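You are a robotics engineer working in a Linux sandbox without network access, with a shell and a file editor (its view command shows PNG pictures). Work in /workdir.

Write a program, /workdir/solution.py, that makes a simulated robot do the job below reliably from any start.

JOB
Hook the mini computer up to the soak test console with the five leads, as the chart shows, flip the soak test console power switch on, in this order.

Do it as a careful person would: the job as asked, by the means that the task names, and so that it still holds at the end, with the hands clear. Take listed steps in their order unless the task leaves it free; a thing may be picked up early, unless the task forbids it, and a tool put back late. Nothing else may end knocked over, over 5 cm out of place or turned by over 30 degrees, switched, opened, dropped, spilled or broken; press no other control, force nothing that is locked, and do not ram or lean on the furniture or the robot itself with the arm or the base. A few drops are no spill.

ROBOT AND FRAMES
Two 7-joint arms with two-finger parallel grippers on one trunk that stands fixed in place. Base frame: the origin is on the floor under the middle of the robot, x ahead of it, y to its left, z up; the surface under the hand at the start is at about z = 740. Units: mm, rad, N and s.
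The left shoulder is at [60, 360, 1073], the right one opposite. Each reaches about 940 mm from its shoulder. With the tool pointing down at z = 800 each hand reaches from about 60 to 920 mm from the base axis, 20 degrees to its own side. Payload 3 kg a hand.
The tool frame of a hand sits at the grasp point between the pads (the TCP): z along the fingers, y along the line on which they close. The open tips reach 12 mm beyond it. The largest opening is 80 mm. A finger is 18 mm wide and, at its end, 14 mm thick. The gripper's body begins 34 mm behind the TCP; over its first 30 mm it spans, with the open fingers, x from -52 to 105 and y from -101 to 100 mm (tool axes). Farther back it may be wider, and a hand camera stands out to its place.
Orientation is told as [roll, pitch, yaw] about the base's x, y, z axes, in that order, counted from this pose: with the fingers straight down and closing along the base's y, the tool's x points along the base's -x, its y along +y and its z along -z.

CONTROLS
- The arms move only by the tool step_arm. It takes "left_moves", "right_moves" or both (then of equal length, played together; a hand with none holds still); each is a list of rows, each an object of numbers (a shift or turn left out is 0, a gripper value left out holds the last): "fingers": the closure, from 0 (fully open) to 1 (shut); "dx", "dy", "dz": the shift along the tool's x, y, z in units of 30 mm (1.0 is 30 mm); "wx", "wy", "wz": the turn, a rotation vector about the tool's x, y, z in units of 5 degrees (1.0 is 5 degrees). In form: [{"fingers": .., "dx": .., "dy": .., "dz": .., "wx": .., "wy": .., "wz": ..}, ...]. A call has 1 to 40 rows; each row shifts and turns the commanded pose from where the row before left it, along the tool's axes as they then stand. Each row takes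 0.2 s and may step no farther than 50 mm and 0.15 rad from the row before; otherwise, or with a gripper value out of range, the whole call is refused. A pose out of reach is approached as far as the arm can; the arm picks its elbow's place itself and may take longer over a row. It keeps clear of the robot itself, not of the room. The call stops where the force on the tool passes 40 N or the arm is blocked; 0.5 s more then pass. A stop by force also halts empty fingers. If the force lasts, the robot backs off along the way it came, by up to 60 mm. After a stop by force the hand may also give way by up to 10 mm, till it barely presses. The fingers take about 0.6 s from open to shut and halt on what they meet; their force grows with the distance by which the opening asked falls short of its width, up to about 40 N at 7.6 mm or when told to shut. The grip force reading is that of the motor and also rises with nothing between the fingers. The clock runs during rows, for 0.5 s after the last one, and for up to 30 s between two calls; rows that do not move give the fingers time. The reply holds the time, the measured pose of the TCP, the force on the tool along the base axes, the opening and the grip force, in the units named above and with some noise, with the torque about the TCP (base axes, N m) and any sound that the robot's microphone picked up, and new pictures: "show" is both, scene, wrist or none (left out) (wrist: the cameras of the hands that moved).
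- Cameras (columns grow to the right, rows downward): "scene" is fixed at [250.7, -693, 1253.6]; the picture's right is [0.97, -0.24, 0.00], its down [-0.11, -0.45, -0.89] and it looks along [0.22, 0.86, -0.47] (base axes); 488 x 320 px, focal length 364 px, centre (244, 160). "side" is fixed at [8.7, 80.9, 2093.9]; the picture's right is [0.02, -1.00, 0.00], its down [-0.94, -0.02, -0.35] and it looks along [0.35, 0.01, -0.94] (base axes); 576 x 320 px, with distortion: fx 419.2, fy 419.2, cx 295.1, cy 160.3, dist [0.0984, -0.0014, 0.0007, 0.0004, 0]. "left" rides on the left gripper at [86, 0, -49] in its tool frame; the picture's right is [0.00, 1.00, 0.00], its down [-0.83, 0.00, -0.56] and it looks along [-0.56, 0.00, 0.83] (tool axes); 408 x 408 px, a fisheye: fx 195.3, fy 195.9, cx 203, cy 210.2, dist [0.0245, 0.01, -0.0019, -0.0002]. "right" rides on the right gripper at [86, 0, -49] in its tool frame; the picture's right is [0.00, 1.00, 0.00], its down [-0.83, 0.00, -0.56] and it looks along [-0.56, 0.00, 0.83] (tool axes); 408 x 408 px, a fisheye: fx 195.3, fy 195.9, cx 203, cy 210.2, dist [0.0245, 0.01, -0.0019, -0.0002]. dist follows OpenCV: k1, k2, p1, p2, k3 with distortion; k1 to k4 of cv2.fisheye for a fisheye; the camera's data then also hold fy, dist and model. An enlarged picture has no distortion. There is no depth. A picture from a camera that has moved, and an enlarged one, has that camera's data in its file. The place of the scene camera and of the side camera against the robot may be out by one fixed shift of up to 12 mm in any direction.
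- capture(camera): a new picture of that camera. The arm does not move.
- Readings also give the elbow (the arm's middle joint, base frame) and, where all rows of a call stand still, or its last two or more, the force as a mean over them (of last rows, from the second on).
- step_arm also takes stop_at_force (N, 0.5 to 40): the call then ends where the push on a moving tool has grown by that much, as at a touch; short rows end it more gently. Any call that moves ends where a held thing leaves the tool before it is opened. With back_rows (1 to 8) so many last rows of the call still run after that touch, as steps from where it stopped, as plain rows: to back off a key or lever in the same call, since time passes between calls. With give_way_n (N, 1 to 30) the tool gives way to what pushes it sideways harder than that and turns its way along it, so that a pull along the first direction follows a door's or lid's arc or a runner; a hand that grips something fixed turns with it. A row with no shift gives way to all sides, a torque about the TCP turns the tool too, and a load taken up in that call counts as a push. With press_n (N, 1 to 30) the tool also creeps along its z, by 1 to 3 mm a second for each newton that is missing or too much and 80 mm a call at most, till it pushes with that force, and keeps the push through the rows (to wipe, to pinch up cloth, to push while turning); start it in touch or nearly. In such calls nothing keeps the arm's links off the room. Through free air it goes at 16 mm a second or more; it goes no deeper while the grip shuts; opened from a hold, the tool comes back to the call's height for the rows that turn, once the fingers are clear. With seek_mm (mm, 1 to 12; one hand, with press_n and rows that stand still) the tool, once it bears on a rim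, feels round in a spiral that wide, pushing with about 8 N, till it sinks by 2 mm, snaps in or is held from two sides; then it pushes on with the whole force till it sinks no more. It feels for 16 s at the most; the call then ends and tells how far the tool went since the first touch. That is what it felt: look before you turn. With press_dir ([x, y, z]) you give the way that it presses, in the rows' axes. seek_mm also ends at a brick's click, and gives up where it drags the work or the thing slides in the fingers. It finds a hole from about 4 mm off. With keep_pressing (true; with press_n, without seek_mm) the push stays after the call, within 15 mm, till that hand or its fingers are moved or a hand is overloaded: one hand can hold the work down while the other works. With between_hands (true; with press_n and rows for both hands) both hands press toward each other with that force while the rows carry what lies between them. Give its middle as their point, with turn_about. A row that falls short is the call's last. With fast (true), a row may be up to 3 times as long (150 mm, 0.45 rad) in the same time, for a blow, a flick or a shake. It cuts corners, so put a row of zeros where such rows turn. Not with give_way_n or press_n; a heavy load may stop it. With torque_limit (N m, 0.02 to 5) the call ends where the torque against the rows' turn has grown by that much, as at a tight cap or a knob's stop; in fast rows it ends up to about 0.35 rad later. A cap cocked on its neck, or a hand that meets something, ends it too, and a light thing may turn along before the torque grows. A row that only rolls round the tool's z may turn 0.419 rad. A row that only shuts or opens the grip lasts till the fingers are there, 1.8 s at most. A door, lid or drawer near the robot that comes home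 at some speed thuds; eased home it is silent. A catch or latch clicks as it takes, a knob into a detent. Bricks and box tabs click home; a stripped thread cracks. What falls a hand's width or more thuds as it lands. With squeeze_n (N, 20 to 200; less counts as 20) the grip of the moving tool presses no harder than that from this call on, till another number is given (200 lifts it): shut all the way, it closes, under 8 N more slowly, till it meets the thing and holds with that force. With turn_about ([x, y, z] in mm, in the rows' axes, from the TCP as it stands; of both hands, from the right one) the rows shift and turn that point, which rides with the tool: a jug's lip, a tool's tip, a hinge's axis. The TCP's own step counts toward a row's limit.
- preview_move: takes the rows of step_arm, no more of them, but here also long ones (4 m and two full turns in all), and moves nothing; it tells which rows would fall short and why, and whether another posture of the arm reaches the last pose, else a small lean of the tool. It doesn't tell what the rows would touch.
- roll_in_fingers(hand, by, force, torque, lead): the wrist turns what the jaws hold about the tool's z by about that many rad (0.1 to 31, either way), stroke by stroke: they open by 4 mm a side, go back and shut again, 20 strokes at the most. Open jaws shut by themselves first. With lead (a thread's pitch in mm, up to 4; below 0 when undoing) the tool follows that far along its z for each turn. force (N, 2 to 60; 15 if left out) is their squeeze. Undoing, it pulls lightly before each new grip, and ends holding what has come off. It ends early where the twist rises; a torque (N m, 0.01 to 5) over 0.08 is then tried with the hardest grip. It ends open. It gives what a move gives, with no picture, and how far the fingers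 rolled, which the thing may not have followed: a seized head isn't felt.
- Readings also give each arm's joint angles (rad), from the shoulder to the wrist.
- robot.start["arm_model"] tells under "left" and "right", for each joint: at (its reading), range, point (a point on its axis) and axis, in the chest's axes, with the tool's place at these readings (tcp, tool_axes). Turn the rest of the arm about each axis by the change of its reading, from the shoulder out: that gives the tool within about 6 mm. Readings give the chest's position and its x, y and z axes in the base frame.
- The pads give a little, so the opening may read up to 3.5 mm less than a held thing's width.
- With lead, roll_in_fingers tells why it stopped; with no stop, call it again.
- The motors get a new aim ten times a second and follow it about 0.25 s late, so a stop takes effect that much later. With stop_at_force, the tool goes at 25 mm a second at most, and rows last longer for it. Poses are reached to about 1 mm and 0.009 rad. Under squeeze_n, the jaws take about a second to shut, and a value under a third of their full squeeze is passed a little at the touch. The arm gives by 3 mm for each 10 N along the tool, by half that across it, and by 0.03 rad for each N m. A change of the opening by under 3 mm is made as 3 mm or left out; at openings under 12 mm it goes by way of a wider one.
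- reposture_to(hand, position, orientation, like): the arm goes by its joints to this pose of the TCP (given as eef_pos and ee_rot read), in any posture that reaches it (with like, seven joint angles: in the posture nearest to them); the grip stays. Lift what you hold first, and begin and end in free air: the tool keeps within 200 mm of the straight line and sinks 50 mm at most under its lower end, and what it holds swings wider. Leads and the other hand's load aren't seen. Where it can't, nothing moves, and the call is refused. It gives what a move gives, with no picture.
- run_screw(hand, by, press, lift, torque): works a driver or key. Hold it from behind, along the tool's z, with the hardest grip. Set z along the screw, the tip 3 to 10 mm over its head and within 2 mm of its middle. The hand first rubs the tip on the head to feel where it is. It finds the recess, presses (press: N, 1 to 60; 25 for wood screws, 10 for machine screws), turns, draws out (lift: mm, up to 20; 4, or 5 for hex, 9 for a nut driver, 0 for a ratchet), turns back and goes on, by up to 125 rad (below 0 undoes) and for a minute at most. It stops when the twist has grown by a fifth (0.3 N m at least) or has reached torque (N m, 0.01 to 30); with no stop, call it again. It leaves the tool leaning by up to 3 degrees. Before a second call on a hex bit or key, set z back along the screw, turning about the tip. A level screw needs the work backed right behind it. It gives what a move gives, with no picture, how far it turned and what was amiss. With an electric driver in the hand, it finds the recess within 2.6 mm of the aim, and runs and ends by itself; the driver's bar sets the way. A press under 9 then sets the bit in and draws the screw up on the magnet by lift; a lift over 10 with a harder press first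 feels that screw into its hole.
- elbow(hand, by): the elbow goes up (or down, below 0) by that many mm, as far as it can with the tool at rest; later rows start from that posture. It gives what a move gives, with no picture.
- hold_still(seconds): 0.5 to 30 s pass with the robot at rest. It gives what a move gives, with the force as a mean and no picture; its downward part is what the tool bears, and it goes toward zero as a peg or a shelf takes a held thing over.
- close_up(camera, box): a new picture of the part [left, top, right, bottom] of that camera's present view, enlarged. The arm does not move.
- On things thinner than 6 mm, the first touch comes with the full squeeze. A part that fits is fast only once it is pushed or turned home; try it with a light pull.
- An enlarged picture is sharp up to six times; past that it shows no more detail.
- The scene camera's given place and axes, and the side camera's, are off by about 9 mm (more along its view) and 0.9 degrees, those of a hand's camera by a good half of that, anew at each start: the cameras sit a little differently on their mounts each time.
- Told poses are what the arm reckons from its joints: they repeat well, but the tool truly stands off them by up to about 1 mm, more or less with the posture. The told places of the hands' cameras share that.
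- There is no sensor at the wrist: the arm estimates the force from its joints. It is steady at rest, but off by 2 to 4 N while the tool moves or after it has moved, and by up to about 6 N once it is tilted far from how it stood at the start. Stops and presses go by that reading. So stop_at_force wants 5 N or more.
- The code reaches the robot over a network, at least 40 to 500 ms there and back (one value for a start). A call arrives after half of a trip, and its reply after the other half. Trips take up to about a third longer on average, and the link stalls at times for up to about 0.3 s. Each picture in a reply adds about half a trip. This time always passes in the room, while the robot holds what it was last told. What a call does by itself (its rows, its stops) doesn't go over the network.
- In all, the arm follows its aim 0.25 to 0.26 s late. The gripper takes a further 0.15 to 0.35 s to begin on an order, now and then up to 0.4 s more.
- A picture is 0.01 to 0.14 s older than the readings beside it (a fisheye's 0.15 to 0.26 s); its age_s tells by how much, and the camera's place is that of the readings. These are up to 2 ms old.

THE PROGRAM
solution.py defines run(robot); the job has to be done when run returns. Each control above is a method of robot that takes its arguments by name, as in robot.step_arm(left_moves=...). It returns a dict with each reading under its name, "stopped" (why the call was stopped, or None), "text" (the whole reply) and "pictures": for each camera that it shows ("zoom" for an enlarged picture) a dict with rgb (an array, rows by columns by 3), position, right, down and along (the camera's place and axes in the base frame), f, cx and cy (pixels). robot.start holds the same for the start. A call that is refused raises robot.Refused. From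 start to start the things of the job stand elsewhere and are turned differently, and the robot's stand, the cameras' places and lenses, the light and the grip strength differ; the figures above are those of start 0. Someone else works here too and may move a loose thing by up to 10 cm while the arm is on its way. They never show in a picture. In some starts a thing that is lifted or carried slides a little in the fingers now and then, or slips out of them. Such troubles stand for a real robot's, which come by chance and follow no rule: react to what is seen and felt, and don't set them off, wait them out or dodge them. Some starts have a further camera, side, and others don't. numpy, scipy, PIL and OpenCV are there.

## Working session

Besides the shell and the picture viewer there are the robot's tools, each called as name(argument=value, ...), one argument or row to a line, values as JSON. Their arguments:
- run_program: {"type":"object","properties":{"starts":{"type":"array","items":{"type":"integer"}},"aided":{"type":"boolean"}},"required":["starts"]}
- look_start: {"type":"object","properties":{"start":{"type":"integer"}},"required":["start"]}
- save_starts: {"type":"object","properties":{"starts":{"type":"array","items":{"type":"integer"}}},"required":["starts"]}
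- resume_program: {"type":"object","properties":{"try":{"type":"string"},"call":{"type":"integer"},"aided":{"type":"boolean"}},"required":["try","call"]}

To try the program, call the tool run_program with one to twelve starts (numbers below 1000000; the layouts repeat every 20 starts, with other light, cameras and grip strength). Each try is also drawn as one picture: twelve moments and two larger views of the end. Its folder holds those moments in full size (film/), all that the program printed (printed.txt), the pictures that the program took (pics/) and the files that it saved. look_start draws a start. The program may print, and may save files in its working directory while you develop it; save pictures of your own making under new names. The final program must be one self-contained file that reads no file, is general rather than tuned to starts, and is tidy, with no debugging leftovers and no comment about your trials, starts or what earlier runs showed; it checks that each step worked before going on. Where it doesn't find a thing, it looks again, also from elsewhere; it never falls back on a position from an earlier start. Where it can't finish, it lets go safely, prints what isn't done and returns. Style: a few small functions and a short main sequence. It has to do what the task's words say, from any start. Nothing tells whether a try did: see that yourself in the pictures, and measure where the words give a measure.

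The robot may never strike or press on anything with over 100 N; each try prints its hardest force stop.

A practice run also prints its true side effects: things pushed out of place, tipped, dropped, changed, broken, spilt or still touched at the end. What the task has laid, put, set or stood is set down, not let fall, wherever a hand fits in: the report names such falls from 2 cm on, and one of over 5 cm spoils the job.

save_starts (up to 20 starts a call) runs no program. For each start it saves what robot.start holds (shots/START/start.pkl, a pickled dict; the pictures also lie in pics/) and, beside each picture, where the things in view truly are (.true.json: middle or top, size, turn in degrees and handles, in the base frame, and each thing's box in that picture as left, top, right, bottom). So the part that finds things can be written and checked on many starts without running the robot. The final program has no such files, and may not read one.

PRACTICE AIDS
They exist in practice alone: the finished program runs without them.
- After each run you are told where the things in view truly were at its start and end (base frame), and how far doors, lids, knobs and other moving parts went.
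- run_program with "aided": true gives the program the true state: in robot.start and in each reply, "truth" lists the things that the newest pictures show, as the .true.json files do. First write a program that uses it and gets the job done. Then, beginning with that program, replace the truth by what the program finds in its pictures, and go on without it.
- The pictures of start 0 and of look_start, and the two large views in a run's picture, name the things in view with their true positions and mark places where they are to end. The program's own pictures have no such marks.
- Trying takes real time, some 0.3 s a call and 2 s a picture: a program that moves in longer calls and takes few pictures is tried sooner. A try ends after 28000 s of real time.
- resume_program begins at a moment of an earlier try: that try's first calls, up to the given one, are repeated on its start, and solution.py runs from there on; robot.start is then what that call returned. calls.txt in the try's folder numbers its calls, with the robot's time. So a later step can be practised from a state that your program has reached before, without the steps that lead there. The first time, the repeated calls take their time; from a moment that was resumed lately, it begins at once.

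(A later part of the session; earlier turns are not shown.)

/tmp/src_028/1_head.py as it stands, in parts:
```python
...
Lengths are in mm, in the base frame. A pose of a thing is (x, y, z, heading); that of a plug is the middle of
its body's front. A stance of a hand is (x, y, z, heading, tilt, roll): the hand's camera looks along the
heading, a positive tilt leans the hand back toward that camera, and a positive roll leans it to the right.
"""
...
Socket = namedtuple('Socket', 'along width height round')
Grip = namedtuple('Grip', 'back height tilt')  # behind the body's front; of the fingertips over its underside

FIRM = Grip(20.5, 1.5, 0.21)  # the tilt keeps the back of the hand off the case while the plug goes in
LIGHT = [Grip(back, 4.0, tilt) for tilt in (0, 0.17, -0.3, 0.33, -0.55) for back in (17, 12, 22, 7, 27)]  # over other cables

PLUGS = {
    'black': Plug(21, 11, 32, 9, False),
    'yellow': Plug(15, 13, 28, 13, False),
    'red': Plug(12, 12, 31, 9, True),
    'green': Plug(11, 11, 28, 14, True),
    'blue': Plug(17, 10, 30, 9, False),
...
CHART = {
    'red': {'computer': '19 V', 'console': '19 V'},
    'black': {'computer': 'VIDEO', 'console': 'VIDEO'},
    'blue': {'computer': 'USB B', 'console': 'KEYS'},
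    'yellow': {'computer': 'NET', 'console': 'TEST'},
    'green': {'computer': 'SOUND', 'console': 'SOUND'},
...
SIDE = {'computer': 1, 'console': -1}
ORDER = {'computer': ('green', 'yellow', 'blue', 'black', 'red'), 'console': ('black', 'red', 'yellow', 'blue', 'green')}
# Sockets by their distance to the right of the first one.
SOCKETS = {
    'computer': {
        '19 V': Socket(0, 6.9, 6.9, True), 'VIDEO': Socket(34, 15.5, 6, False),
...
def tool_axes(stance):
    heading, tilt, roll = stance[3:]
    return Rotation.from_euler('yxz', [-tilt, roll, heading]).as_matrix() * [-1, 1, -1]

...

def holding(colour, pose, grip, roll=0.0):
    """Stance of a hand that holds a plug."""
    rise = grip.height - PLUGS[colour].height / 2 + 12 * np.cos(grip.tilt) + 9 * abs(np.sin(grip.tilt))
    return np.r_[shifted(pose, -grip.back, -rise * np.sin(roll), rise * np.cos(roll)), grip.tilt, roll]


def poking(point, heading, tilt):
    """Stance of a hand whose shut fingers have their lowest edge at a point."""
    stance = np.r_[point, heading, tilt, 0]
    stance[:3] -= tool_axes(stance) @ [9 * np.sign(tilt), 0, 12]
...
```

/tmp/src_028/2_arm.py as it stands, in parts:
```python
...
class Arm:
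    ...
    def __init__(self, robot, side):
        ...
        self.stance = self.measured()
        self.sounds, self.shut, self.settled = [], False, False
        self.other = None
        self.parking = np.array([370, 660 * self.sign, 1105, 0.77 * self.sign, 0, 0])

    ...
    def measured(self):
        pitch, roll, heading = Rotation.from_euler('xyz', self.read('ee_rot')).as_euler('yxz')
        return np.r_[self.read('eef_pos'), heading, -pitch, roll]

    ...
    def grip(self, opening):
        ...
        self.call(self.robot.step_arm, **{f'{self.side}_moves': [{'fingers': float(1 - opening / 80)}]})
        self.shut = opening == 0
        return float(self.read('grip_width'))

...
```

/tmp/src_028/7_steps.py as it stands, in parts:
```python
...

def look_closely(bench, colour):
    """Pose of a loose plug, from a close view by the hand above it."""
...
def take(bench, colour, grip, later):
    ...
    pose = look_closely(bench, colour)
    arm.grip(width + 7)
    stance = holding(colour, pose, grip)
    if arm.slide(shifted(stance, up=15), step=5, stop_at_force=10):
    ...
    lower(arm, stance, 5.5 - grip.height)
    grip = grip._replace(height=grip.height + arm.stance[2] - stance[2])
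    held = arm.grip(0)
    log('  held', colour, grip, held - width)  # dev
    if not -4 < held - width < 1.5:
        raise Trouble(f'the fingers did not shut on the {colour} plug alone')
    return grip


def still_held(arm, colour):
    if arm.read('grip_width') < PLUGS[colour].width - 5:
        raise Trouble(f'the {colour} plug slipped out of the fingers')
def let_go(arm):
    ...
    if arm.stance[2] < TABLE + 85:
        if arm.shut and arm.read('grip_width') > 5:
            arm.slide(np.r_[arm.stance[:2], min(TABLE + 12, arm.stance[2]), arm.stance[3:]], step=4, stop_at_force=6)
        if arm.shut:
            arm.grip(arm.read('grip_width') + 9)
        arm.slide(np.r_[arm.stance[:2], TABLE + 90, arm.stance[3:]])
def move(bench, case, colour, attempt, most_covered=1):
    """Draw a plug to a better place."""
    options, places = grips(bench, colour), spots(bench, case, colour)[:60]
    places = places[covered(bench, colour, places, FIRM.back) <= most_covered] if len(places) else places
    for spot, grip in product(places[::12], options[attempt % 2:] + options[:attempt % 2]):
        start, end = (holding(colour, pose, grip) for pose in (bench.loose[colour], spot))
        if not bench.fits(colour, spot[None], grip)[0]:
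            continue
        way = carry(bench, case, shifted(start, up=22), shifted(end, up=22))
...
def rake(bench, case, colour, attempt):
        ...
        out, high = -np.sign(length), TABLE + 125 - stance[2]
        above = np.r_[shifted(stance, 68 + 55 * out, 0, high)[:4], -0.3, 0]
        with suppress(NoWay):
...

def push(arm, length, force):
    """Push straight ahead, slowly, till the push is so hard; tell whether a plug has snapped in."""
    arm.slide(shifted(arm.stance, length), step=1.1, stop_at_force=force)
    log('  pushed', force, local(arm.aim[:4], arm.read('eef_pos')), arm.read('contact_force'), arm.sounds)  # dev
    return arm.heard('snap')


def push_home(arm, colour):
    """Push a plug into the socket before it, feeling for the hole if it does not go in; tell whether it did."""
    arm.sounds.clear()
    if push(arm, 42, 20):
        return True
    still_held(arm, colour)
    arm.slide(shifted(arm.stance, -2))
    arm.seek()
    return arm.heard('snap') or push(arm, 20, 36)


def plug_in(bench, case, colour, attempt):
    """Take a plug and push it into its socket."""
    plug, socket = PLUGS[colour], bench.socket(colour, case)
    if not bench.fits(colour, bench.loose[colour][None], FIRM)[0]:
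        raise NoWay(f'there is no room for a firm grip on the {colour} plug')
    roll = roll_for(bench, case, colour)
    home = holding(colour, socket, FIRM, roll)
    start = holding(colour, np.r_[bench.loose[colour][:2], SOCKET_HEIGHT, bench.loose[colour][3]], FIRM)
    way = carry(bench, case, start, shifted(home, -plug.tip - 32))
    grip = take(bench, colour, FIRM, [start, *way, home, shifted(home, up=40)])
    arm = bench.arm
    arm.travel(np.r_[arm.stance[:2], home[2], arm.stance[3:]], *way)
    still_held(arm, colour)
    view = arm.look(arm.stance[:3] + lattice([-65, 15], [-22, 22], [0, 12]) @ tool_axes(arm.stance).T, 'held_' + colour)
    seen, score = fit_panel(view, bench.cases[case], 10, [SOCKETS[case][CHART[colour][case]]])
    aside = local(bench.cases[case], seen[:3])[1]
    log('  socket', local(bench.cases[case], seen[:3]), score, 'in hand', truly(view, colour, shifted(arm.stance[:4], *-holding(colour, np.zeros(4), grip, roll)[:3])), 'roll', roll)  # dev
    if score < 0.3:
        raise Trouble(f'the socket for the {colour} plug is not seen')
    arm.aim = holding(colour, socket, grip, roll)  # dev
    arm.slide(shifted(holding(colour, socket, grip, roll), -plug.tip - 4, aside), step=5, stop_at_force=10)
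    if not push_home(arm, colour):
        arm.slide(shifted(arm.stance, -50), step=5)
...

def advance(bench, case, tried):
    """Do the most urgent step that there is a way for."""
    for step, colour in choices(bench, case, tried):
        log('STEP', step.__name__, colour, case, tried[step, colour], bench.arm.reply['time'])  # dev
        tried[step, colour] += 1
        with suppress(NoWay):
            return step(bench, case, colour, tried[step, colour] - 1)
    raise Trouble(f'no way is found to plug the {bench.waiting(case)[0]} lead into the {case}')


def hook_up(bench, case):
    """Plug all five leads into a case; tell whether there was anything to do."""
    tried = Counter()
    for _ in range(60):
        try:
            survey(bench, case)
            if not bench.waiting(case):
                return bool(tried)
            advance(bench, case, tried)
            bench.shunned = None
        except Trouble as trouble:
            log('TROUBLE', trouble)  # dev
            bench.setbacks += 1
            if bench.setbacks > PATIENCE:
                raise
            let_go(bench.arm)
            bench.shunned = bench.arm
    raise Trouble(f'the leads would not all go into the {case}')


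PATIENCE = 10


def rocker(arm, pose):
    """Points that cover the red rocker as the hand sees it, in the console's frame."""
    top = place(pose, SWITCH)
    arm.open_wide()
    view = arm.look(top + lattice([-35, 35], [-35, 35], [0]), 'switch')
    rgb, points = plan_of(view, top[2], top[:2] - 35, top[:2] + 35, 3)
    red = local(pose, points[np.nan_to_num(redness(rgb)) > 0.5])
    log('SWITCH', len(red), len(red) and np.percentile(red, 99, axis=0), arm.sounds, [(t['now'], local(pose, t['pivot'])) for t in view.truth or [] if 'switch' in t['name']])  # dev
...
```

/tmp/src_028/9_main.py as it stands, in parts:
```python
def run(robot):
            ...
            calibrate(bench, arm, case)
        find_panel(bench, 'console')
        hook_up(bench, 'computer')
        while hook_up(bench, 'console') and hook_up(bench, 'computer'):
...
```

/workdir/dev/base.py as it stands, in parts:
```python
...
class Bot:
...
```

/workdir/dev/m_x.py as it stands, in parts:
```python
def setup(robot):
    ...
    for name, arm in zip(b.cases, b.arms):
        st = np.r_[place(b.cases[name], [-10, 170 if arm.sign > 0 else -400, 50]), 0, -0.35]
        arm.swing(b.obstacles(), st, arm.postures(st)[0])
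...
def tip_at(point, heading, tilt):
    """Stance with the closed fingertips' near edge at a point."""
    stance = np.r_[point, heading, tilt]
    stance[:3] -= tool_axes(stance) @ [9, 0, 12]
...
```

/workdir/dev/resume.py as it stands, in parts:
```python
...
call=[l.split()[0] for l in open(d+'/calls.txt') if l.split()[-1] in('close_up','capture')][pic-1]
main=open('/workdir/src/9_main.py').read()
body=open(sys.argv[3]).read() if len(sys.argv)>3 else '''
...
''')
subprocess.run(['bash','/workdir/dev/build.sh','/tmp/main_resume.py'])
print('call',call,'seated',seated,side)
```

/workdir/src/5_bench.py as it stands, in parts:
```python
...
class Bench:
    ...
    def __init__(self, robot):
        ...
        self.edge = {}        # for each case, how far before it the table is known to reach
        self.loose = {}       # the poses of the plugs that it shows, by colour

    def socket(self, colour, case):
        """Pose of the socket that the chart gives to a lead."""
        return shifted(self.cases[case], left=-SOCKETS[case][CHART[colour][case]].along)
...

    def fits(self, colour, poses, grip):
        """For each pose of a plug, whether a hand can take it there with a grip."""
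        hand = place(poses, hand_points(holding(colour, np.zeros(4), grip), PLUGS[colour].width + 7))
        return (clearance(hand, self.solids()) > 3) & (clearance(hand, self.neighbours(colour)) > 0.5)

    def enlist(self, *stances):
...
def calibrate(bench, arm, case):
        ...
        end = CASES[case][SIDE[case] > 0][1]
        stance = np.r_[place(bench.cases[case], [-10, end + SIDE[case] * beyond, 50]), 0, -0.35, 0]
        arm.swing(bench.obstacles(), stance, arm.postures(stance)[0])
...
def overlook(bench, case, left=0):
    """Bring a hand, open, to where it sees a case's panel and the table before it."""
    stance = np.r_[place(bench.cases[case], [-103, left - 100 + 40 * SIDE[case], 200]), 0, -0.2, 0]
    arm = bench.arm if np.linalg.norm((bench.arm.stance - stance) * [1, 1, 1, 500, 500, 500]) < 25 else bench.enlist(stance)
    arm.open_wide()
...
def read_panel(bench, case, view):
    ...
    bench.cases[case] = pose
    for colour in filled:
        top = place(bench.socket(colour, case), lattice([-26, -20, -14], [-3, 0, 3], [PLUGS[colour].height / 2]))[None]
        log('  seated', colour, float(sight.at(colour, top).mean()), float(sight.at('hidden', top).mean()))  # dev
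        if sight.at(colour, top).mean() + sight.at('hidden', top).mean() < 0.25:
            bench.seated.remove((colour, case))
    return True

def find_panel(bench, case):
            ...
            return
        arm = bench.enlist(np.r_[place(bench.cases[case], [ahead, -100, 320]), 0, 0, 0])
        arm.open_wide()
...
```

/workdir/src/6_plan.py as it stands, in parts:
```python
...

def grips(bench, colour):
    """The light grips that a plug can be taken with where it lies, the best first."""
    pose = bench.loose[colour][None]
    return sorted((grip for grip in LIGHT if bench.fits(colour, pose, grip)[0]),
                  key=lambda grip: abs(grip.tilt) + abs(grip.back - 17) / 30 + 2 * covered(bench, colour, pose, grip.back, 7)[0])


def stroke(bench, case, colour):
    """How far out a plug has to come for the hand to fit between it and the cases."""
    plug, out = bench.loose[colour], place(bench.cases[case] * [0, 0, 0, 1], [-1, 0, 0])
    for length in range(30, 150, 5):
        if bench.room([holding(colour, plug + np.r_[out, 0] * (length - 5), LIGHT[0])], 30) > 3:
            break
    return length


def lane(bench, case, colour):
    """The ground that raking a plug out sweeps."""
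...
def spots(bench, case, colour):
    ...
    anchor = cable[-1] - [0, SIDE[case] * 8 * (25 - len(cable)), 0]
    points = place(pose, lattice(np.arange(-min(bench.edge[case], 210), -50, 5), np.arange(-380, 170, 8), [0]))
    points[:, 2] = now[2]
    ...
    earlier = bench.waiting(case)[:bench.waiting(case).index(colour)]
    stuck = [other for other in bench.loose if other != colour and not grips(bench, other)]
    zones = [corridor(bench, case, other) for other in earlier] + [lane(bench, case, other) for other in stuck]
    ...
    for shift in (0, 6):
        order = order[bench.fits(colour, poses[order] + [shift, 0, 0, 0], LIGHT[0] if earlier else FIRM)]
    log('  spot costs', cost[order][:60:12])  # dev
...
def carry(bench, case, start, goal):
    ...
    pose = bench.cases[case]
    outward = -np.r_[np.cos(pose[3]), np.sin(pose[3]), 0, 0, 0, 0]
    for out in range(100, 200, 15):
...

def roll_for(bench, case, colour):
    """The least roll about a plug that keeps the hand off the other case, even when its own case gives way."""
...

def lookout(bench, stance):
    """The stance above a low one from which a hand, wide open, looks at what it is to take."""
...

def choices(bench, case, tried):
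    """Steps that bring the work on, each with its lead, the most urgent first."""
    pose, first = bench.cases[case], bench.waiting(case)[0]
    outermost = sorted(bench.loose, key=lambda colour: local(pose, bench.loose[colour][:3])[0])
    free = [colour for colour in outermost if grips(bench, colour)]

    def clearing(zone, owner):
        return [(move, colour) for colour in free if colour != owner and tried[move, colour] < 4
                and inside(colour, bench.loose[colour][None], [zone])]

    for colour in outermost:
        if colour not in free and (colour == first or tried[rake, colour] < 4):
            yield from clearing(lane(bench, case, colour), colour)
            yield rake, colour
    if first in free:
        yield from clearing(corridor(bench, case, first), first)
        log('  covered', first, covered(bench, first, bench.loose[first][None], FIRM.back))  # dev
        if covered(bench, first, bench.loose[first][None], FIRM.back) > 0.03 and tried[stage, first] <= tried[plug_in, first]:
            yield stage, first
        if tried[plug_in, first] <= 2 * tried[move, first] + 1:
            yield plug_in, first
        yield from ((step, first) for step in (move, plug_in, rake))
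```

```bash
cd /workdir; cat > /tmp/e1.py <<'EOF'
import sys; sys.path.insert(0,'/workdir/dev')
from ed import sub
sub('1_head.py',
"""A stance of a hand is (x, y, z, heading, tilt, roll): the hand's camera looks along the
heading, a positive tilt leans the hand back toward that camera, and a positive roll leans it to the right.""",
"""A stance of a hand is (x, y, z, heading, tilt): the hand's camera looks along the heading,
and a positive tilt leans the hand back toward that camera.""",
"""Grip = namedtuple('Grip', 'back height tilt')  # behind the body's front; of the fingertips over its underside

FIRM = Grip(20.5, 1.5, 0.21)  # the tilt keeps the back of the hand off the case while the plug goes in
LIGHT = [Grip(back, 4.0, tilt) for tilt in (0, 0.17, -0.3, 0.33, -0.55) for back in (17, 12, 22, 7, 27)]  # over other cables
""",
"""Grip = namedtuple('Grip', 'back height tilt skew')  # behind the body's front; of the fingertips over its underside

FIRM = Grip(20.5, 1.5, 0.21, 0)  # the tilt keeps the back of the hand off the case while the plug goes in
LIGHT = Grip(17, 4.0, 0, 0)      # the fingertips pass over other cables
""",
"""    heading, tilt, roll = stance[3:]
    return Rotation.from_euler('yxz', [-tilt, roll, heading]).as_matrix() * [-1, 1, -1]""",
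"""    return Rotation.from_euler('yz', [-stance[4], stance[3]]).as_matrix() * [-1, 1, -1]""",
'''def holding(colour, pose, grip, roll=0.0):
    """Stance of a hand that holds a plug."""
    rise = grip.height - PLUGS[colour].height / 2 + 12 * np.cos(grip.tilt) + 9 * abs(np.sin(grip.tilt))
    return np.r_[shifted(pose, -grip.back, -rise * np.sin(roll), rise * np.cos(roll)), grip.tilt, roll]
''',
'''def holding(colour, pose, grip):
    """Stance of a hand that holds a plug."""
    rise = grip.height - PLUGS[colour].height / 2 + 12 * np.cos(grip.tilt) + 9 * abs(np.sin(grip.tilt))
    return np.r_[place(pose, [-grip.back, 0, rise]), pose[3] + grip.skew, grip.tilt]


def gape(colour, grip):
    """The opening with which the fingers come down round a plug."""
    return (PLUGS[colour].width + 18 * abs(np.sin(grip.skew))) / np.cos(grip.skew) + 7
''',
"stance = np.r_[point, heading, tilt, 0]", "stance = np.r_[point, heading, tilt]")
sub('2_arm.py',
"self.sounds, self.shut, self.settled = [], False, False", "self.sounds, self.settled = [], False\n        self.held = None  # the width that the fingers have shut on",
"0.77 * self.sign, 0, 0])", "0.77 * self.sign, 0])",
"""        pitch, roll, heading = Rotation.from_euler('xyz', self.read('ee_rot')).as_euler('yxz')
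        return np.r_[self.read('eef_pos'), heading, -pitch, roll]""",
"""        _, pitch, heading = self.read('ee_rot')
        return np.r_[self.read('eef_pos'), heading, -pitch]""",
"""        self.shut = opening == 0
        return float""", """        self.held = None if opening else self.read('grip_width')
        return float""")
sub('5_bench.py',
"""        self.loose = {}       # the poses of the plugs that it shows, by colour
""", """        self.loose = {}       # the poses of the plugs that it shows, by colour
        self.grips = {}       # the light grips that they can be taken with
        self.ajar = None      # the colour of a plug that sticks in its socket without being home
""",
'''    def fits(self, colour, poses, grip):
        """For each pose of a plug, whether a hand can take it there with a grip."""
        hand = place(poses, hand_points(holding(colour, np.zeros(4), grip), PLUGS[colour].width + 7))
        return (clearance(hand, self.solids()) > 3) & (clearance(hand, self.neighbours(colour)) > 0.5)
''',
'''    def fits(self, colour, poses, grip):
        """For each pose of a plug, whether a hand can take it there with a grip."""
        hand = place(poses, hand_points(holding(colour, np.zeros(4), grip), gape(colour, grip)))
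        return (clearance(hand, self.solids()) > 3) & (clearance(hand, self.neighbours(colour)) > 0.5)
''',
"50]), 0, -0.35, 0]", "50]), 0, -0.35]",
"200]), 0, -0.2, 0]", "200]), 0, -0.2]",
"[1, 1, 1, 500, 500, 500]", "[1, 1, 1, 500, 500]",
"320]), 0, 0, 0])", "320]), 0, 0])",
"""    for colour in filled:
        top = place(bench.socket(colour, case), lattice([-26, -20, -14], [-3, 0, 3], [PLUGS[colour].height / 2]))[None]
        log('  seated', colour, float(sight.at(colour, top).mean()), float(sight.at('hidden', top).mean()))  # dev
        if sight.at(colour, top).mean() + sight.at('hidden', top).mean() < 0.25:
            bench.seated.remove((colour, case))
""",
"""    bench.ajar = None
    for colour, plug in PLUGS.items():
        top = place(bench.socket(colour, case), lattice([-26, -20, -14], [-3, 0, 3], [plug.height / 2]))[None]
        shows, hidden = sight.at(colour, top).mean(), sight.at('hidden', top).mean()
        log('  seated' if colour in filled else '  empty', colour, float(shows), float(hidden))  # dev
        if colour in filled and shows + hidden < 0.25:
            bench.seated.remove((colour, case))
        elif colour not in filled and shows > 0.6:
            bench.ajar = colour
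""")
EOF
python /tmp/e1.py; cat dev/t_pan.py
```

```text
# re-run the panel tracking over a run's saved panel pictures
import sys; args=sys.argv[1:]; sys.argv=['','024']
from t_show import *
import solution, types
solution.log=lambda *a: None
for d in [x for a in args for x in sorted(glob.glob(f'runs/{a}*'))]:
    poses={}; out=[]; t0=time.time(); n=0
    lines=open(d+'/log.txt').read().split('\n'); k=0; seated=set(); cur=None; last=None; lo=1; se=1
    for l in lines:
        w=l.split()
        if w[:1]==['pic']: k=int(w[1])
        if w[:2]==['STEP','plug_in']: cur=(w[2],w[3])
        if 'snap' in l and w[0] in 'lr': seated.add(cur); last=cur
        if w[:1]==['PANEL'] and k<(52 if d.endswith('027_start12') else 999):
            case=w[1]; old=np.array([float(x) for x in re.findall(r'-?\d+\.?\d*(?:e-?\d+)?',l)][:8])
            if case in poses and not last: continue
            p=L(glob.glob(f'{d}/{k:03d}_*.pkl')[0]); v=View(p,p['eye']); s=Sight(v,[])
            filled={c:SOCKETS[case][CHART[c][case]] for c,wh in seated if wh==case}
            free=[q for q in SOCKETS[case].values() if q not in filled.values()]
            pose,sc=fit_panel(v,poses.get(case,np.r_[old[:2],782,old[3]]),50,free,[(q,PLUGS[c],s.shows[c]) for c,q in filled.items()]); n+=1
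            poses[case]=pose; last=None; lo=min(lo,sc)
            fills=[]
            for c,q in filled.items():
                top=place(shifted(pose,left=-q.along),lattice([-26,-20,-14],[-3,0,3],[PLUGS[c].height/2]))[None]
                fills.append(s.at(c,top).mean()+s.at('hidden',top).mean())
            se=min([se]+fills)
            tr=[local(shifted(pose,left=-q.along),t['centre'])[:2]+[t['size'][2]/2-PLUGS[c].tip+PLUGS[c].tip*0,0] for c,q in filled.items() for t in p['truth'] if t['name'].startswith(c) and 'plug' in t['name'] and t['centre'][2]>775 and abs(local(pose,t['centre'])[1]+q.along)<15]
            out.append(f"{len(filled)}:{sc:.2f}"+(str(np.round(np.mean(tr,0)).astype(int)).replace(' ',',').replace(',,',',').replace('[,','[') if tr else ''))
    print(d[5:],' '.join(out),'min fill %.2f'%se,'%.1fs'%((time.time()-t0)/n))
```

```bash
cd /workdir; cat > dev/t_ajar.py <<'EOF'
import sys; args=sys.argv[1:]; sys.argv=['','024']
from t_show import *
E={c:[] for c in PLUGS};F={c:[] for c in PLUGS}
for d in [x for a in args for x in sorted(glob.glob(f'runs/{a}*'))]:
    k=0; seated=set(); cur=None
    for l in open(d+'/log.txt'):
        w=l.split()
        if w[:1]==['pic']: k=int(w[1])
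        if w[:2]==['STEP','plug_in']: cur=(w[2],w[3])
        if 'snap' in l and w[0] in 'lr': seated.add(cur)
        if w[:1]==['PANEL']:
            case=w[1]; old=np.array([float(x) for x in re.findall(r'-?\d+\.?\d*(?:e-?\d+)?',l)][:8])
            if old[7]<0.35: continue
            p=L(glob.glob(f'{d}/{k:03d}_*.pkl')[0]); s=Sight(View(p,p['eye']),[])
            for c in PLUGS:
                top=place(shifted(old[:4],left=-SOCKETS[case][CHART[c][case]].along),lattice([-26,-20,-14],[-3,0,3],[PLUGS[c].height/2]))[None]
                (F if (c,case) in seated else E)[c].append((round(float(s.at(c,top).mean()),2),d[-2:],k))
for c in PLUGS: print(c,'empty',sorted(E[c])[-4:],'filled',sorted(F[c])[:12:3],np.median([f[0] for f in F[c]]))
EOF
bash dev/build.sh; python dev/t_ajar.py 028
```

```text
black empty [(0.23, '23', 31), (0.24, '23', 27), (0.3, '23', 4), (0.32, '25', 56)] filled [(0.0, '35', 59), (0.01, '35', 62), (0.01, '35', 77), (0.96, '32', 48)] 1.0
yellow empty [(0.02, '35', 71), (0.02, '35', 74), (0.03, '35', 83), (0.05, '35', 77)] filled [(1.0, '20', 27), (1.0, '20', 37), (1.0, '20', 48), (1.0, '20', 80)] 1.0
red empty [(0.0, '47', 74), (0.0, '47', 77), (1.0, '31', 57), (1.0, '31', 60)] filled [(0.98, '31', 70), (1.0, '20', 66), (1.0, '20', 76), (1.0, '20', 87)] 1.0
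green empty [(0.0, '47', 88), (0.0, '47', 92), (0.0, '47', 95), (0.01, '32', 22)] filled [(0.67, '29', 26), (0.73, '29', 40), (0.76, '29', 47), (0.83, '20', 20)] 0.96
blue empty [(0.85, '25', 46), (1.0, '25', 34), (1.0, '25', 37), (1.0, '25', 40)] filled [(1.0, '20', 34), (1.0, '20', 44), (1.0, '20', 83), (1.0, '21', 31)] 1.0
```

```bash
cd /workdir; cat > /tmp/e2.py <<'EOF'
import sys,re; sys.path.insert(0,'/workdir/dev')
from ed import sub
s=open('/workdir/src/6_plan.py').read()
def between(s,a,b): i=s.index(a); return s[i:s.index(b,i)] if b else s[i:]
sub('6_plan.py',
between(s,'def grips(','def stroke('),
'''def grips(bench, colour):
    """The light grips that a plug can be taken with where it lies, the best first."""
    pose = bench.loose[colour][None]
    backs = {back: abs(back - 17) / 30 + 2 * covered(bench, colour, pose, back, 7)[0]
             for back in range(-3, PLUGS[colour].body + 5, 5)}
    options = (Grip(back, LIGHT.height, tilt, skew)
               for back, tilt, skew in product(backs, (0, 0.17, -0.3, 0.33, -0.55), (0, 0.3, -0.3, 0.55, -0.55)))
    return sorted((grip for grip in options if bench.fits(colour, pose, grip)[0]),
                  key=lambda grip: backs[grip.back] + abs(grip.tilt) + 1.5 * abs(grip.skew))


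def cramped(bench, colour):
    """Whether a plug lies too close to a case to be taken squarely."""
    return all(bench.room([holding(colour, bench.loose[colour], grip)], gape(colour, grip)) < 3 for grip in (LIGHT, FIRM))


''',
"LIGHT[0])], 30)", "LIGHT)], 30)",
"np.arange(-380, 170, 8), [0]))", "np.arange(*GROUND[case], 8), [0]))",
"other != colour and not grips(bench, other)]", "other != colour and cramped(bench, other)]",
"LIGHT[0] if earlier", "LIGHT if earlier",
"np.sin(pose[3]), 0, 0, 0, 0]", "np.sin(pose[3]), 0, 0, 0]",
between(s,'def roll_for(','def lookout('),
'''def approach(bench, case, start, goal):
    """Stances that lead a held plug to its socket: close along the panel, so that its cable bows out least."""
    pose = bench.cases[case]
    start, above = (np.r_[stance[:2], goal[2] + RAISE, stance[3:]] for stance in (start, goal))  # the hand is over the cases
    return [start, shifted(above, left=0.7 * local(goal, start[:3])[1]), above, goal]


RAISE = 25


''',
between(s,'def choices(',None),
'''def choices(bench, case, tried):
    """Steps that bring the work on, each with its lead, the most urgent first."""
    pose, first = bench.cases[case], bench.waiting(case)[0]
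    outermost = sorted(bench.loose, key=lambda colour: local(pose, bench.loose[colour][:3])[0])
    free = [colour for colour in outermost if bench.grips[colour]]

    def clearing(zone, owner):
        return [(move, colour) for colour in free if colour != owner and tried[move, colour] < 4
                and inside(colour, bench.loose[colour][None], [zone])]

    if bench.ajar:
        yield push_on, bench.ajar
    for colour in outermost:
        if cramped(bench, colour) and (colour == first or tried[rake, colour] < 4):
            if colour in free and tried[move, colour] < 2 + tried[rake, colour]:
                yield move, colour
            yield from clearing(lane(bench, case, colour), colour)
            yield rake, colour
    if first in free:
        yield from clearing(corridor(bench, case, first), first)
        log('  covered', first, covered(bench, first, bench.loose[first][None], FIRM.back))  # dev
        if covered(bench, first, bench.loose[first][None], FIRM.back) > 0.03 and tried[stage, first] <= tried[plug_in, first]:
            yield stage, first
        if tried[plug_in, first] <= 2 * tried[move, first] + 1:
            yield plug_in, first
        yield from ((step, first) for step in (move, plug_in))
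    elif first in bench.loose:
        yield from clearing((bench.loose[first], *extent(first) + [[-25], [25]]), first)
        yield rake, first

''')
sub('1_head.py', "# Sockets by their distance", "GROUND = {'computer': (-196, 170), 'console': (-380, 0)}  # where they may be laid, to the left of the first socket\n# Sockets by their distance")
s=open('/workdir/src/7_steps.py').read()
sub('7_steps.py',
"def look_closely(", '''def square(bench, case):
    """Ease a case back against the rail behind it, so that it will not give way to the plugs."""
    pose, (low, high) = bench.cases[case], CASES[case]
    stance = poking(place(pose, [-25, (low[1] + high[1]) / 2, 2]), pose[3], 0.45)
    arm = bench.enlist(shifted(stance, -15, 0, 70), stance, shifted(stance, 50))
    arm.grip(0)
    arm.travel(stance)
    arm.slide(shifted(stance, 50), step=1.3, stop_at_force=28)
    log('  SQUARE', case, local(stance, arm.stance[:3]), arm.read('contact_force'))  # dev
    arm.travel(shifted(arm.stance, -25), shifted(arm.stance, -35, 0, 70))
    find_panel(bench, case)


def look_closely(''',
"    arm.grip(width + 7)\n    stance = holding", "    arm.grip(gape(colour, grip))\n    stance = holding",
"""    grip = grip._replace(height=grip.height + arm.stance[2] - stance[2])
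    held = arm.grip(0)
    log('  held', colour, grip, held - width)  # dev
    if not -4 < held - width < 1.5:
        raise Trouble(f'the fingers did not shut on the {colour} plug alone')
    return grip
""",
"""    held = arm.grip(0)
    log('  held', colour, grip, arm.stance[2] - stance[2], held - width)  # dev
    if not (width - 4 if grip is FIRM else 4) < held < width + 1.5:
        raise Trouble(f'the fingers did not shut on the {colour} plug alone')
    return grip._replace(height=grip.height + arm.stance[2] - stance[2], skew=0)
""",
"< PLUGS[colour].width - 5:", "< arm.held - 3:",
"""        if arm.shut and arm.read('grip_width') > 5:
""", """        if arm.held is not None and arm.read('grip_width') > 2:
""",
"        if arm.shut:\n", "        if arm.held is not None:\n",
"""    options, places = grips(bench, colour), spots(bench, case, colour)[:60]""", """    options, places = bench.grips[colour][:40], spots(bench, case, colour)[:60]""",
"""        start, end = (holding(colour, pose, grip) for pose in (bench.loose[colour], spot))
        if not bench.fits(colour, spot[None], grip)[0]:
""", """        start, end = holding(colour, bench.loose[colour], grip), holding(colour, spot, grip._replace(skew=0))
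        if not bench.fits(colour, spot[None], grip._replace(skew=0))[0]:
""",
"high)[:4], -0.3, 0]", "high)[:4], -0.3]",
between(s,'def push(','def advance('),
'''def push(arm, length, force):
    """Push straight ahead, slowly, till the push is so hard; tell whether a plug has snapped in."""
    arm.slide(shifted(arm.stance, length), step=0.9, stop_at_force=force)
    log('  pushed', force, local(arm.aim[:4], arm.read('eef_pos')), arm.read('contact_force'), arm.sounds)  # dev
    return arm.heard('snap')


def seat(bench, case, colour):
    """Push the held plug home and let it go, feeling for the hole if it does not go in; tell whether it did."""
    arm = bench.arm
    arm.sounds.clear()
    if not (push(arm, 35, 22) or push(arm, 15, 34)):
        still_held(arm, colour)
        arm.slide(shifted(arm.stance, -2))
        arm.seek()
        if not (arm.heard('snap') or push(arm, 20, 34)):
            return False
    bench.seated.add((colour, case))
    arm.slide(shifted(arm.stance, 0.15 * min(arm.read('contact_force')[0], 0)))
    arm.grip(arm.read('grip_width') + 5)
    arm.slide(shifted(arm.stance, up=30), step=5)
    arm.travel(shifted(arm.stance, -15, 0, 35))
    return True


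def sight_socket(bench, case, colour):
    """How far to the left of its supposed place a socket is seen from the hand that holds its plug before it."""
    arm = bench.arm
    still_held(arm, colour)
    view = arm.look(arm.stance[:3] + lattice([-65, 15], [-22, 22], [0, 12]) @ tool_axes(arm.stance).T, 'held_' + colour)
    seen, score = fit_panel(view, bench.cases[case], 10, [SOCKETS[case][CHART[colour][case]]])
    log('  socket', local(bench.cases[case], seen[:3]), score, 'in hand', truly(view, colour, shifted(arm.stance[:4], *-holding(colour, np.zeros(4), FIRM)[:3])))  # dev
    if score < 0.3:
        raise Trouble(f'the socket for the {colour} plug is not seen')
    return local(bench.cases[case], seen[:3])[1]


def plug_in(bench, case, colour, attempt):
    """Take a plug and push it into its socket; bring it back if it does not go in."""
    tip, socket = PLUGS[colour].tip, bench.socket(colour, case)
    if not bench.fits(colour, bench.loose[colour][None], FIRM)[0]:
        raise NoWay(f'there is no room for a firm grip on the {colour} plug')
    home = holding(colour, socket, FIRM)
    way = approach(bench, case, holding(colour, bench.loose[colour], FIRM), shifted(home, -tip - 32))
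    home = holding(colour, socket, take(bench, colour, FIRM, [*way, home, shifted(home, up=40)]))
    arm = bench.arm
    arm.aim = home  # dev
    arm.travel(*way)
    arm.slide(shifted(home, -tip - 4, sight_socket(bench, case, colour)), step=5, stop_at_force=10)
    if not seat(bench, case, colour):
        arm.slide(way[-1], step=3)
        sight_socket(bench, case, colour)
        arm.travel(*way[-2::-1])
        raise Trouble(f'the {colour} plug did not go into the {case}')


def push_on(bench, case, colour, attempt):
    """Take a plug that sticks in its socket and push it home."""
    stance = holding(colour, shifted(bench.socket(colour, case), -4), FIRM)
    arm = bench.enlist(shifted(stance, -15, 0, 65), stance, shifted(stance, 25))
    arm.aim = stance  # dev
    arm.grip(PLUGS[colour].width + 4)
    arm.travel(shifted(stance, up=25))
    lower(arm, stance, 4)
    arm.grip(0)
    if not seat(bench, case, colour):
        arm.slide(shifted(stance, -40), step=3)
        raise Trouble(f'the {colour} plug did not go home in the {case}')


''',
between(s,'def advance(','def rocker('),
'''def advance(bench, case, tried):
    """Look, and do the most urgent step that there is a way for; tell whether there was anything to do."""
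    survey(bench, case)
    if not bench.waiting(case):
        return False
    bench.grips = {colour: grips(bench, colour) for colour in bench.loose}
    for step, colour in choices(bench, case, tried):
        log('STEP', step.__name__, colour, case, tried[step, colour], bench.arm.reply['time'])  # dev
        tried[step, colour] += 1
        with suppress(NoWay):
            step(bench, case, colour, tried[step, colour] - 1)
            return True
    raise Trouble(f'no way is found to plug the {bench.waiting(case)[0]} lead into the {case}')


def persist(bench, action, *arguments):
    """Do something till it works, letting go and changing arms after each setback."""
    while True:
        try:
            result = action(bench, *arguments)
            bench.shunned = None
            return result
        except Trouble as trouble:
            log('TROUBLE', trouble)  # dev
            bench.setbacks += 1
            if bench.setbacks > PATIENCE:
                raise
            let_go(bench.arm)
            bench.shunned = bench.arm


def hook_up(bench, case):
    """Plug all five leads into a case; tell whether there was anything to do."""
    tried = Counter()
    for _ in range(60):
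        if not persist(bench, advance, case, tried):
            return bool(tried)
    raise Trouble(f'the leads would not all go into the {case}')


PATIENCE = 14


''',
between(s,'def rocker(',None),
'''def rocker(bench):
    """Points that cover the red rocker as it is seen from a set place, in the console's frame."""
    pose = bench.cases['console']
    top = place(pose, SWITCH)
    arm = bench.enlist(poking(top + [0, 0, 60], pose[3], 0.25))
    arm.open_wide()
    view = arm.look(top + lattice([-35, 35], [-35, 35], [0]), 'switch')
    rgb, points = plan_of(view, top[2], top[:2] - 35, top[:2] + 35, 3)
    red = local(pose, points[np.nan_to_num(redness(rgb)) > 0.5])
    log('SWITCH', len(red), len(red) and np.percentile(red, 99, axis=0), arm.sounds, [(t['now'], local(pose, t['pivot'])) for t in view.truth or [] if 'switch' in t['name']])  # dev
    if len(red) < 2000:
        raise Trouble('the rocker is not seen')
    return red


def press(bench, point, force):
    """Press down on a point of the console's top with shut fingers; tell whether something clicked."""
    stance = poking(place(bench.cases['console'], point), bench.cases['console'][3], -0.25)
    arm = bench.enlist(shifted(stance, up=60), shifted(stance, up=-14))
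    arm.grip(0)
    arm.travel(shifted(stance, up=10))
    arm.sounds.clear()
    arm.slide(shifted(stance, up=-14), step=0.7, stop_at_force=force)
    arm.slide(shifted(stance, up=50))
    return arm.heard('click')


def switch_on(bench):
    """Press the rocker's raised far edge down, and see that its top has tipped away from the camera."""
    off = persist(bench, rocker)
    for force, beyond in (12, 8), (24, 4), (34, 11):
        edge = [np.percentile(off[:, 0], 99) + beyond, np.median(off[:, 1]), SWITCH[2]]
        clicked = persist(bench, press, edge, force)
        if len(persist(bench, rocker)) < (0.96 if clicked else 0.9) * len(off):
            return
    raise Trouble('the rocker did not go over')


''')
sub('9_main.py',
"""        find_panel(bench, 'console')
""", """        for action, case in product((find_panel, square), reversed(ORDER)):
            persist(bench, action, case)
""")
EOF
python /tmp/e2.py; cat > dev/b_one.py <<'EOF'
def body(bench):
    persist(bench, advance, 'computer', Counter())
    survey(bench, 'computer')
    overlook(bench, 'computer', -160).look(None, 'whole')
EOF
python dev/resume.py 028_start37 17 dev/b_one.py; grep -n "roll\|LIGHT\[\|\.shut" src/*.py
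```

```text
call 106 seated [] right
src/2_arm.py:157:                goals = np.roll(goals, -2, axis=0)
```

```bash
cd /workdir; cat > dev/b_one.py <<'EOF'
def body(bench):
    for case in reversed(ORDER):
        persist(bench, square, case)
    persist(bench, advance, 'computer', Counter())
    survey(bench, 'computer')
    overlook(bench, 'computer', -160).look(None, 'whole')
EOF
python dev/resume.py 028_start37 17 dev/b_one.py
```

```text
call 106 seated [] right
```

resume_program(
  try="028_start37",
  call=106,
  aided=true,
)

```text
start 37: the program ran to its end; ended at 286 s after 62 calls; force stops 0; side effects: none; picture: runs/030_start37/film.png
truly, at the start (base frame, mm): red power lead middle [399.0, -15.0, 744.0]; red power plug middle [332.0, 210.0, 746.0], turned 7.0 degrees; red power plug middle [439.0, -242.0, 746.0], turned 174.0 degrees; black video lead middle [401.0, 22.0, 743.0]; black video plug middle [436.0, 255.0, 745.0], turned -9.0 degrees; black video plug middle [369.0, -212.0, 745.0], turned 174.0 degrees; blue usb lead middle [270.0, -4.0, 742.0]; blue usb plug middle [280.0, 233.0, 745.0], turned -2.0 degrees; blue usb plug middle [260.0, -241.0, 745.0], turned 178.0 degrees; yellow network lead middle [369.0, -46.0, 743.0]; yellow network plug middle [405.0, 187.0, 747.0], turned -7.0 degrees; yellow network plug middle [338.0, -281.0, 746.0], turned 171.0 degrees; green sound lead middle [357.0, 187.0, 742.0]; green sound plug middle [388.0, 424.0, 745.0], turned -7.0 degrees; green sound plug middle [328.0, -51.0, 745.0], turned 173.0 degrees; soak test console power switch middle [525.0, -167.0, 839.0], turned to -0.0 degrees (shut 0.0, open 26.0)
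truly, at the end (base frame, mm): red power lead middle [361.0, 61.0, 744.0]; red power plug middle [298.0, 290.0, 746.0], turned 13.0 degrees; red power plug middle [431.0, -166.0, 746.0], turned -166.0 degrees; black video lead middle [379.0, 25.0, 743.0]; black video plug middle [363.0, 263.0, 745.0], turned 1.0 degrees; black video plug middle [369.0, -212.0, 745.0], turned 174.0 degrees; blue usb lead middle [270.0, -4.0, 742.0]; blue usb plug middle [280.0, 233.0, 745.0], turned -2.0 degrees; blue usb plug middle [260.0, -241.0, 745.0], turned 178.0 degrees; yellow network lead middle [340.0, 85.0, 744.0]; yellow network plug middle [309.0, 321.0, 746.0], turned 4.0 degrees; yellow network plug middle [350.0, -151.0, 746.0], turned 177.0 degrees; green sound lead middle [364.0, 132.0, 753.0]; green sound plug middle [485.0, 123.0, 782.0], turned -90.0 degrees; green sound plug middle [327.0, -50.0, 746.0], turned 178.0 degrees; soak test console power switch middle [531.0, -166.0, 839.0], turned to -0.0 degrees (shut 0.0, open 26.0)
truly, parts that move: soak test console power switch turns from 0 (shut) to 26 (open) degrees: -0 at the start, -0 to -0 on the way, -0 at the end
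```

```bash
cd /workdir; bash dev/lg.sh runs/030_start37 150 | grep -v "fit z\|empty"; ls runs/030_start37/*.pkl | xargs -n1 basename | tr '\n' ' '; python dev/t_show.py 030_start37 3 1.0 4 8 9
```

```text
:EYE left [-4.15 -7.67 2.12] 1.0
:EYE right [-6.66 2.89 1.26] 1.0
:PANEL computer [479.95 325.03 782. -0.06] moved [0. 0. 0.] 1.0 left
:PANEL console [478.19 35.78 782. 0.05] moved [0. 0. 0.] 1.0 left
: SQUARE console [17.14 -0. 0.] [-0.4 -0.2 -0.3]
1:PANEL console [484.17 37.74 782. 0.04] moved [6.07 1.66 0.] 0.5036653 right
1: SQUARE computer [33.13 -0. 0.] [-3.3 0. 1.2]
2:PANEL computer [495.61 318.59 782. -0.] moved [16.02 -5.49 0.] 0.47036976 right
3:PANEL computer [495.53 318.59 782. -0.] moved [-0.08 -0. 0.] 0.48083434 right
4: covered green [0.]
4:STEP plug_in green computer 0 213.2
5: hover green [-0.59 -5.23 0.] -0.02 0.79 truly [-0.55 1.44 0.5 0.]
5: held green Grip(back=20.5, height=1.5, tilt=0.21, skew=0) 0.0 -1.5
6: socket [16.96 -0.16 0.] 0.7782695 in hand [-0.85 0.24 0. 0.]
6: pushed 22 [2.65 0.04 -0.01] [-0.6 -1.2 -2.7] []
6: pushed 34 [4.05 0.25 0.29] [-4.8 0.3 1.] ['heard: snap']
7:PANEL computer [497.26 318.29 782. -0.] moved [1.73 -0.29 0.] 0.56943595 left
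9:END 285.4
001_right_panel.pkl 002_right_panel.pkl 003_right_panel.pkl 004_right_survey.pkl 005_left_hover_green.pkl 006_left_held_green.pkl 007_left_panel.pkl 008_left_survey.pkl 009_left_whole.pkl 
```

View /workdir/v/a.png

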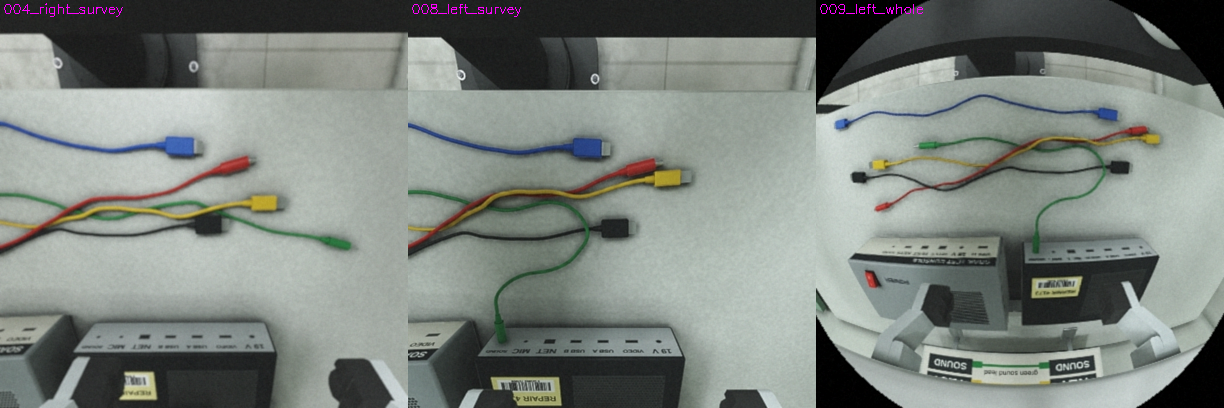

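```bash
cd /workdir; cat > /tmp/e3.py <<'EOF'
import sys,re; sys.path.insert(0,'/workdir/dev')
from ed import sub
def between(s,a,b): i=s.index(a); return s[i:s.index(b,i)] if b else s[i:]
s=open('/workdir/src/7_steps.py').read()
sub('7_steps.py', between(s,'def square(','def look_closely('),
'''def square(bench, case):
    """Ease both ends of a case back against the rail behind it, so that it will not give way to the plugs."""
    pose, (low, high) = bench.cases[case], CASES[case]
    outer, inner = (poking(place(pose, [-30, (low[1] + high[1]) / 2 + SIDE[case] * left, 2]), pose[3], 0.45) for left in (75, -75))
    arm = bench.enlist(shifted(outer, up=70), outer, shifted(outer, 50), inner, shifted(inner, 50))
    arm.grip(0)
    for stance in outer, inner:
        arm.travel(stance)
        arm.slide(shifted(stance, 50), step=1.3, stop_at_force=26)
        log('  SQUARE', case, local(stance, arm.stance[:3]), arm.read('contact_force'))  # dev
        arm.slide(stance)
    let_go(arm)
    find_panel(bench, case)


''')
sub('6_plan.py', "goal[2] + RAISE", "goal[2] + 25", "RAISE = 25\n\n\n", "")
EOF
python /tmp/e3.py; bash dev/build.sh; cp -r src /tmp/src_031
```

```text
(no output)
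```

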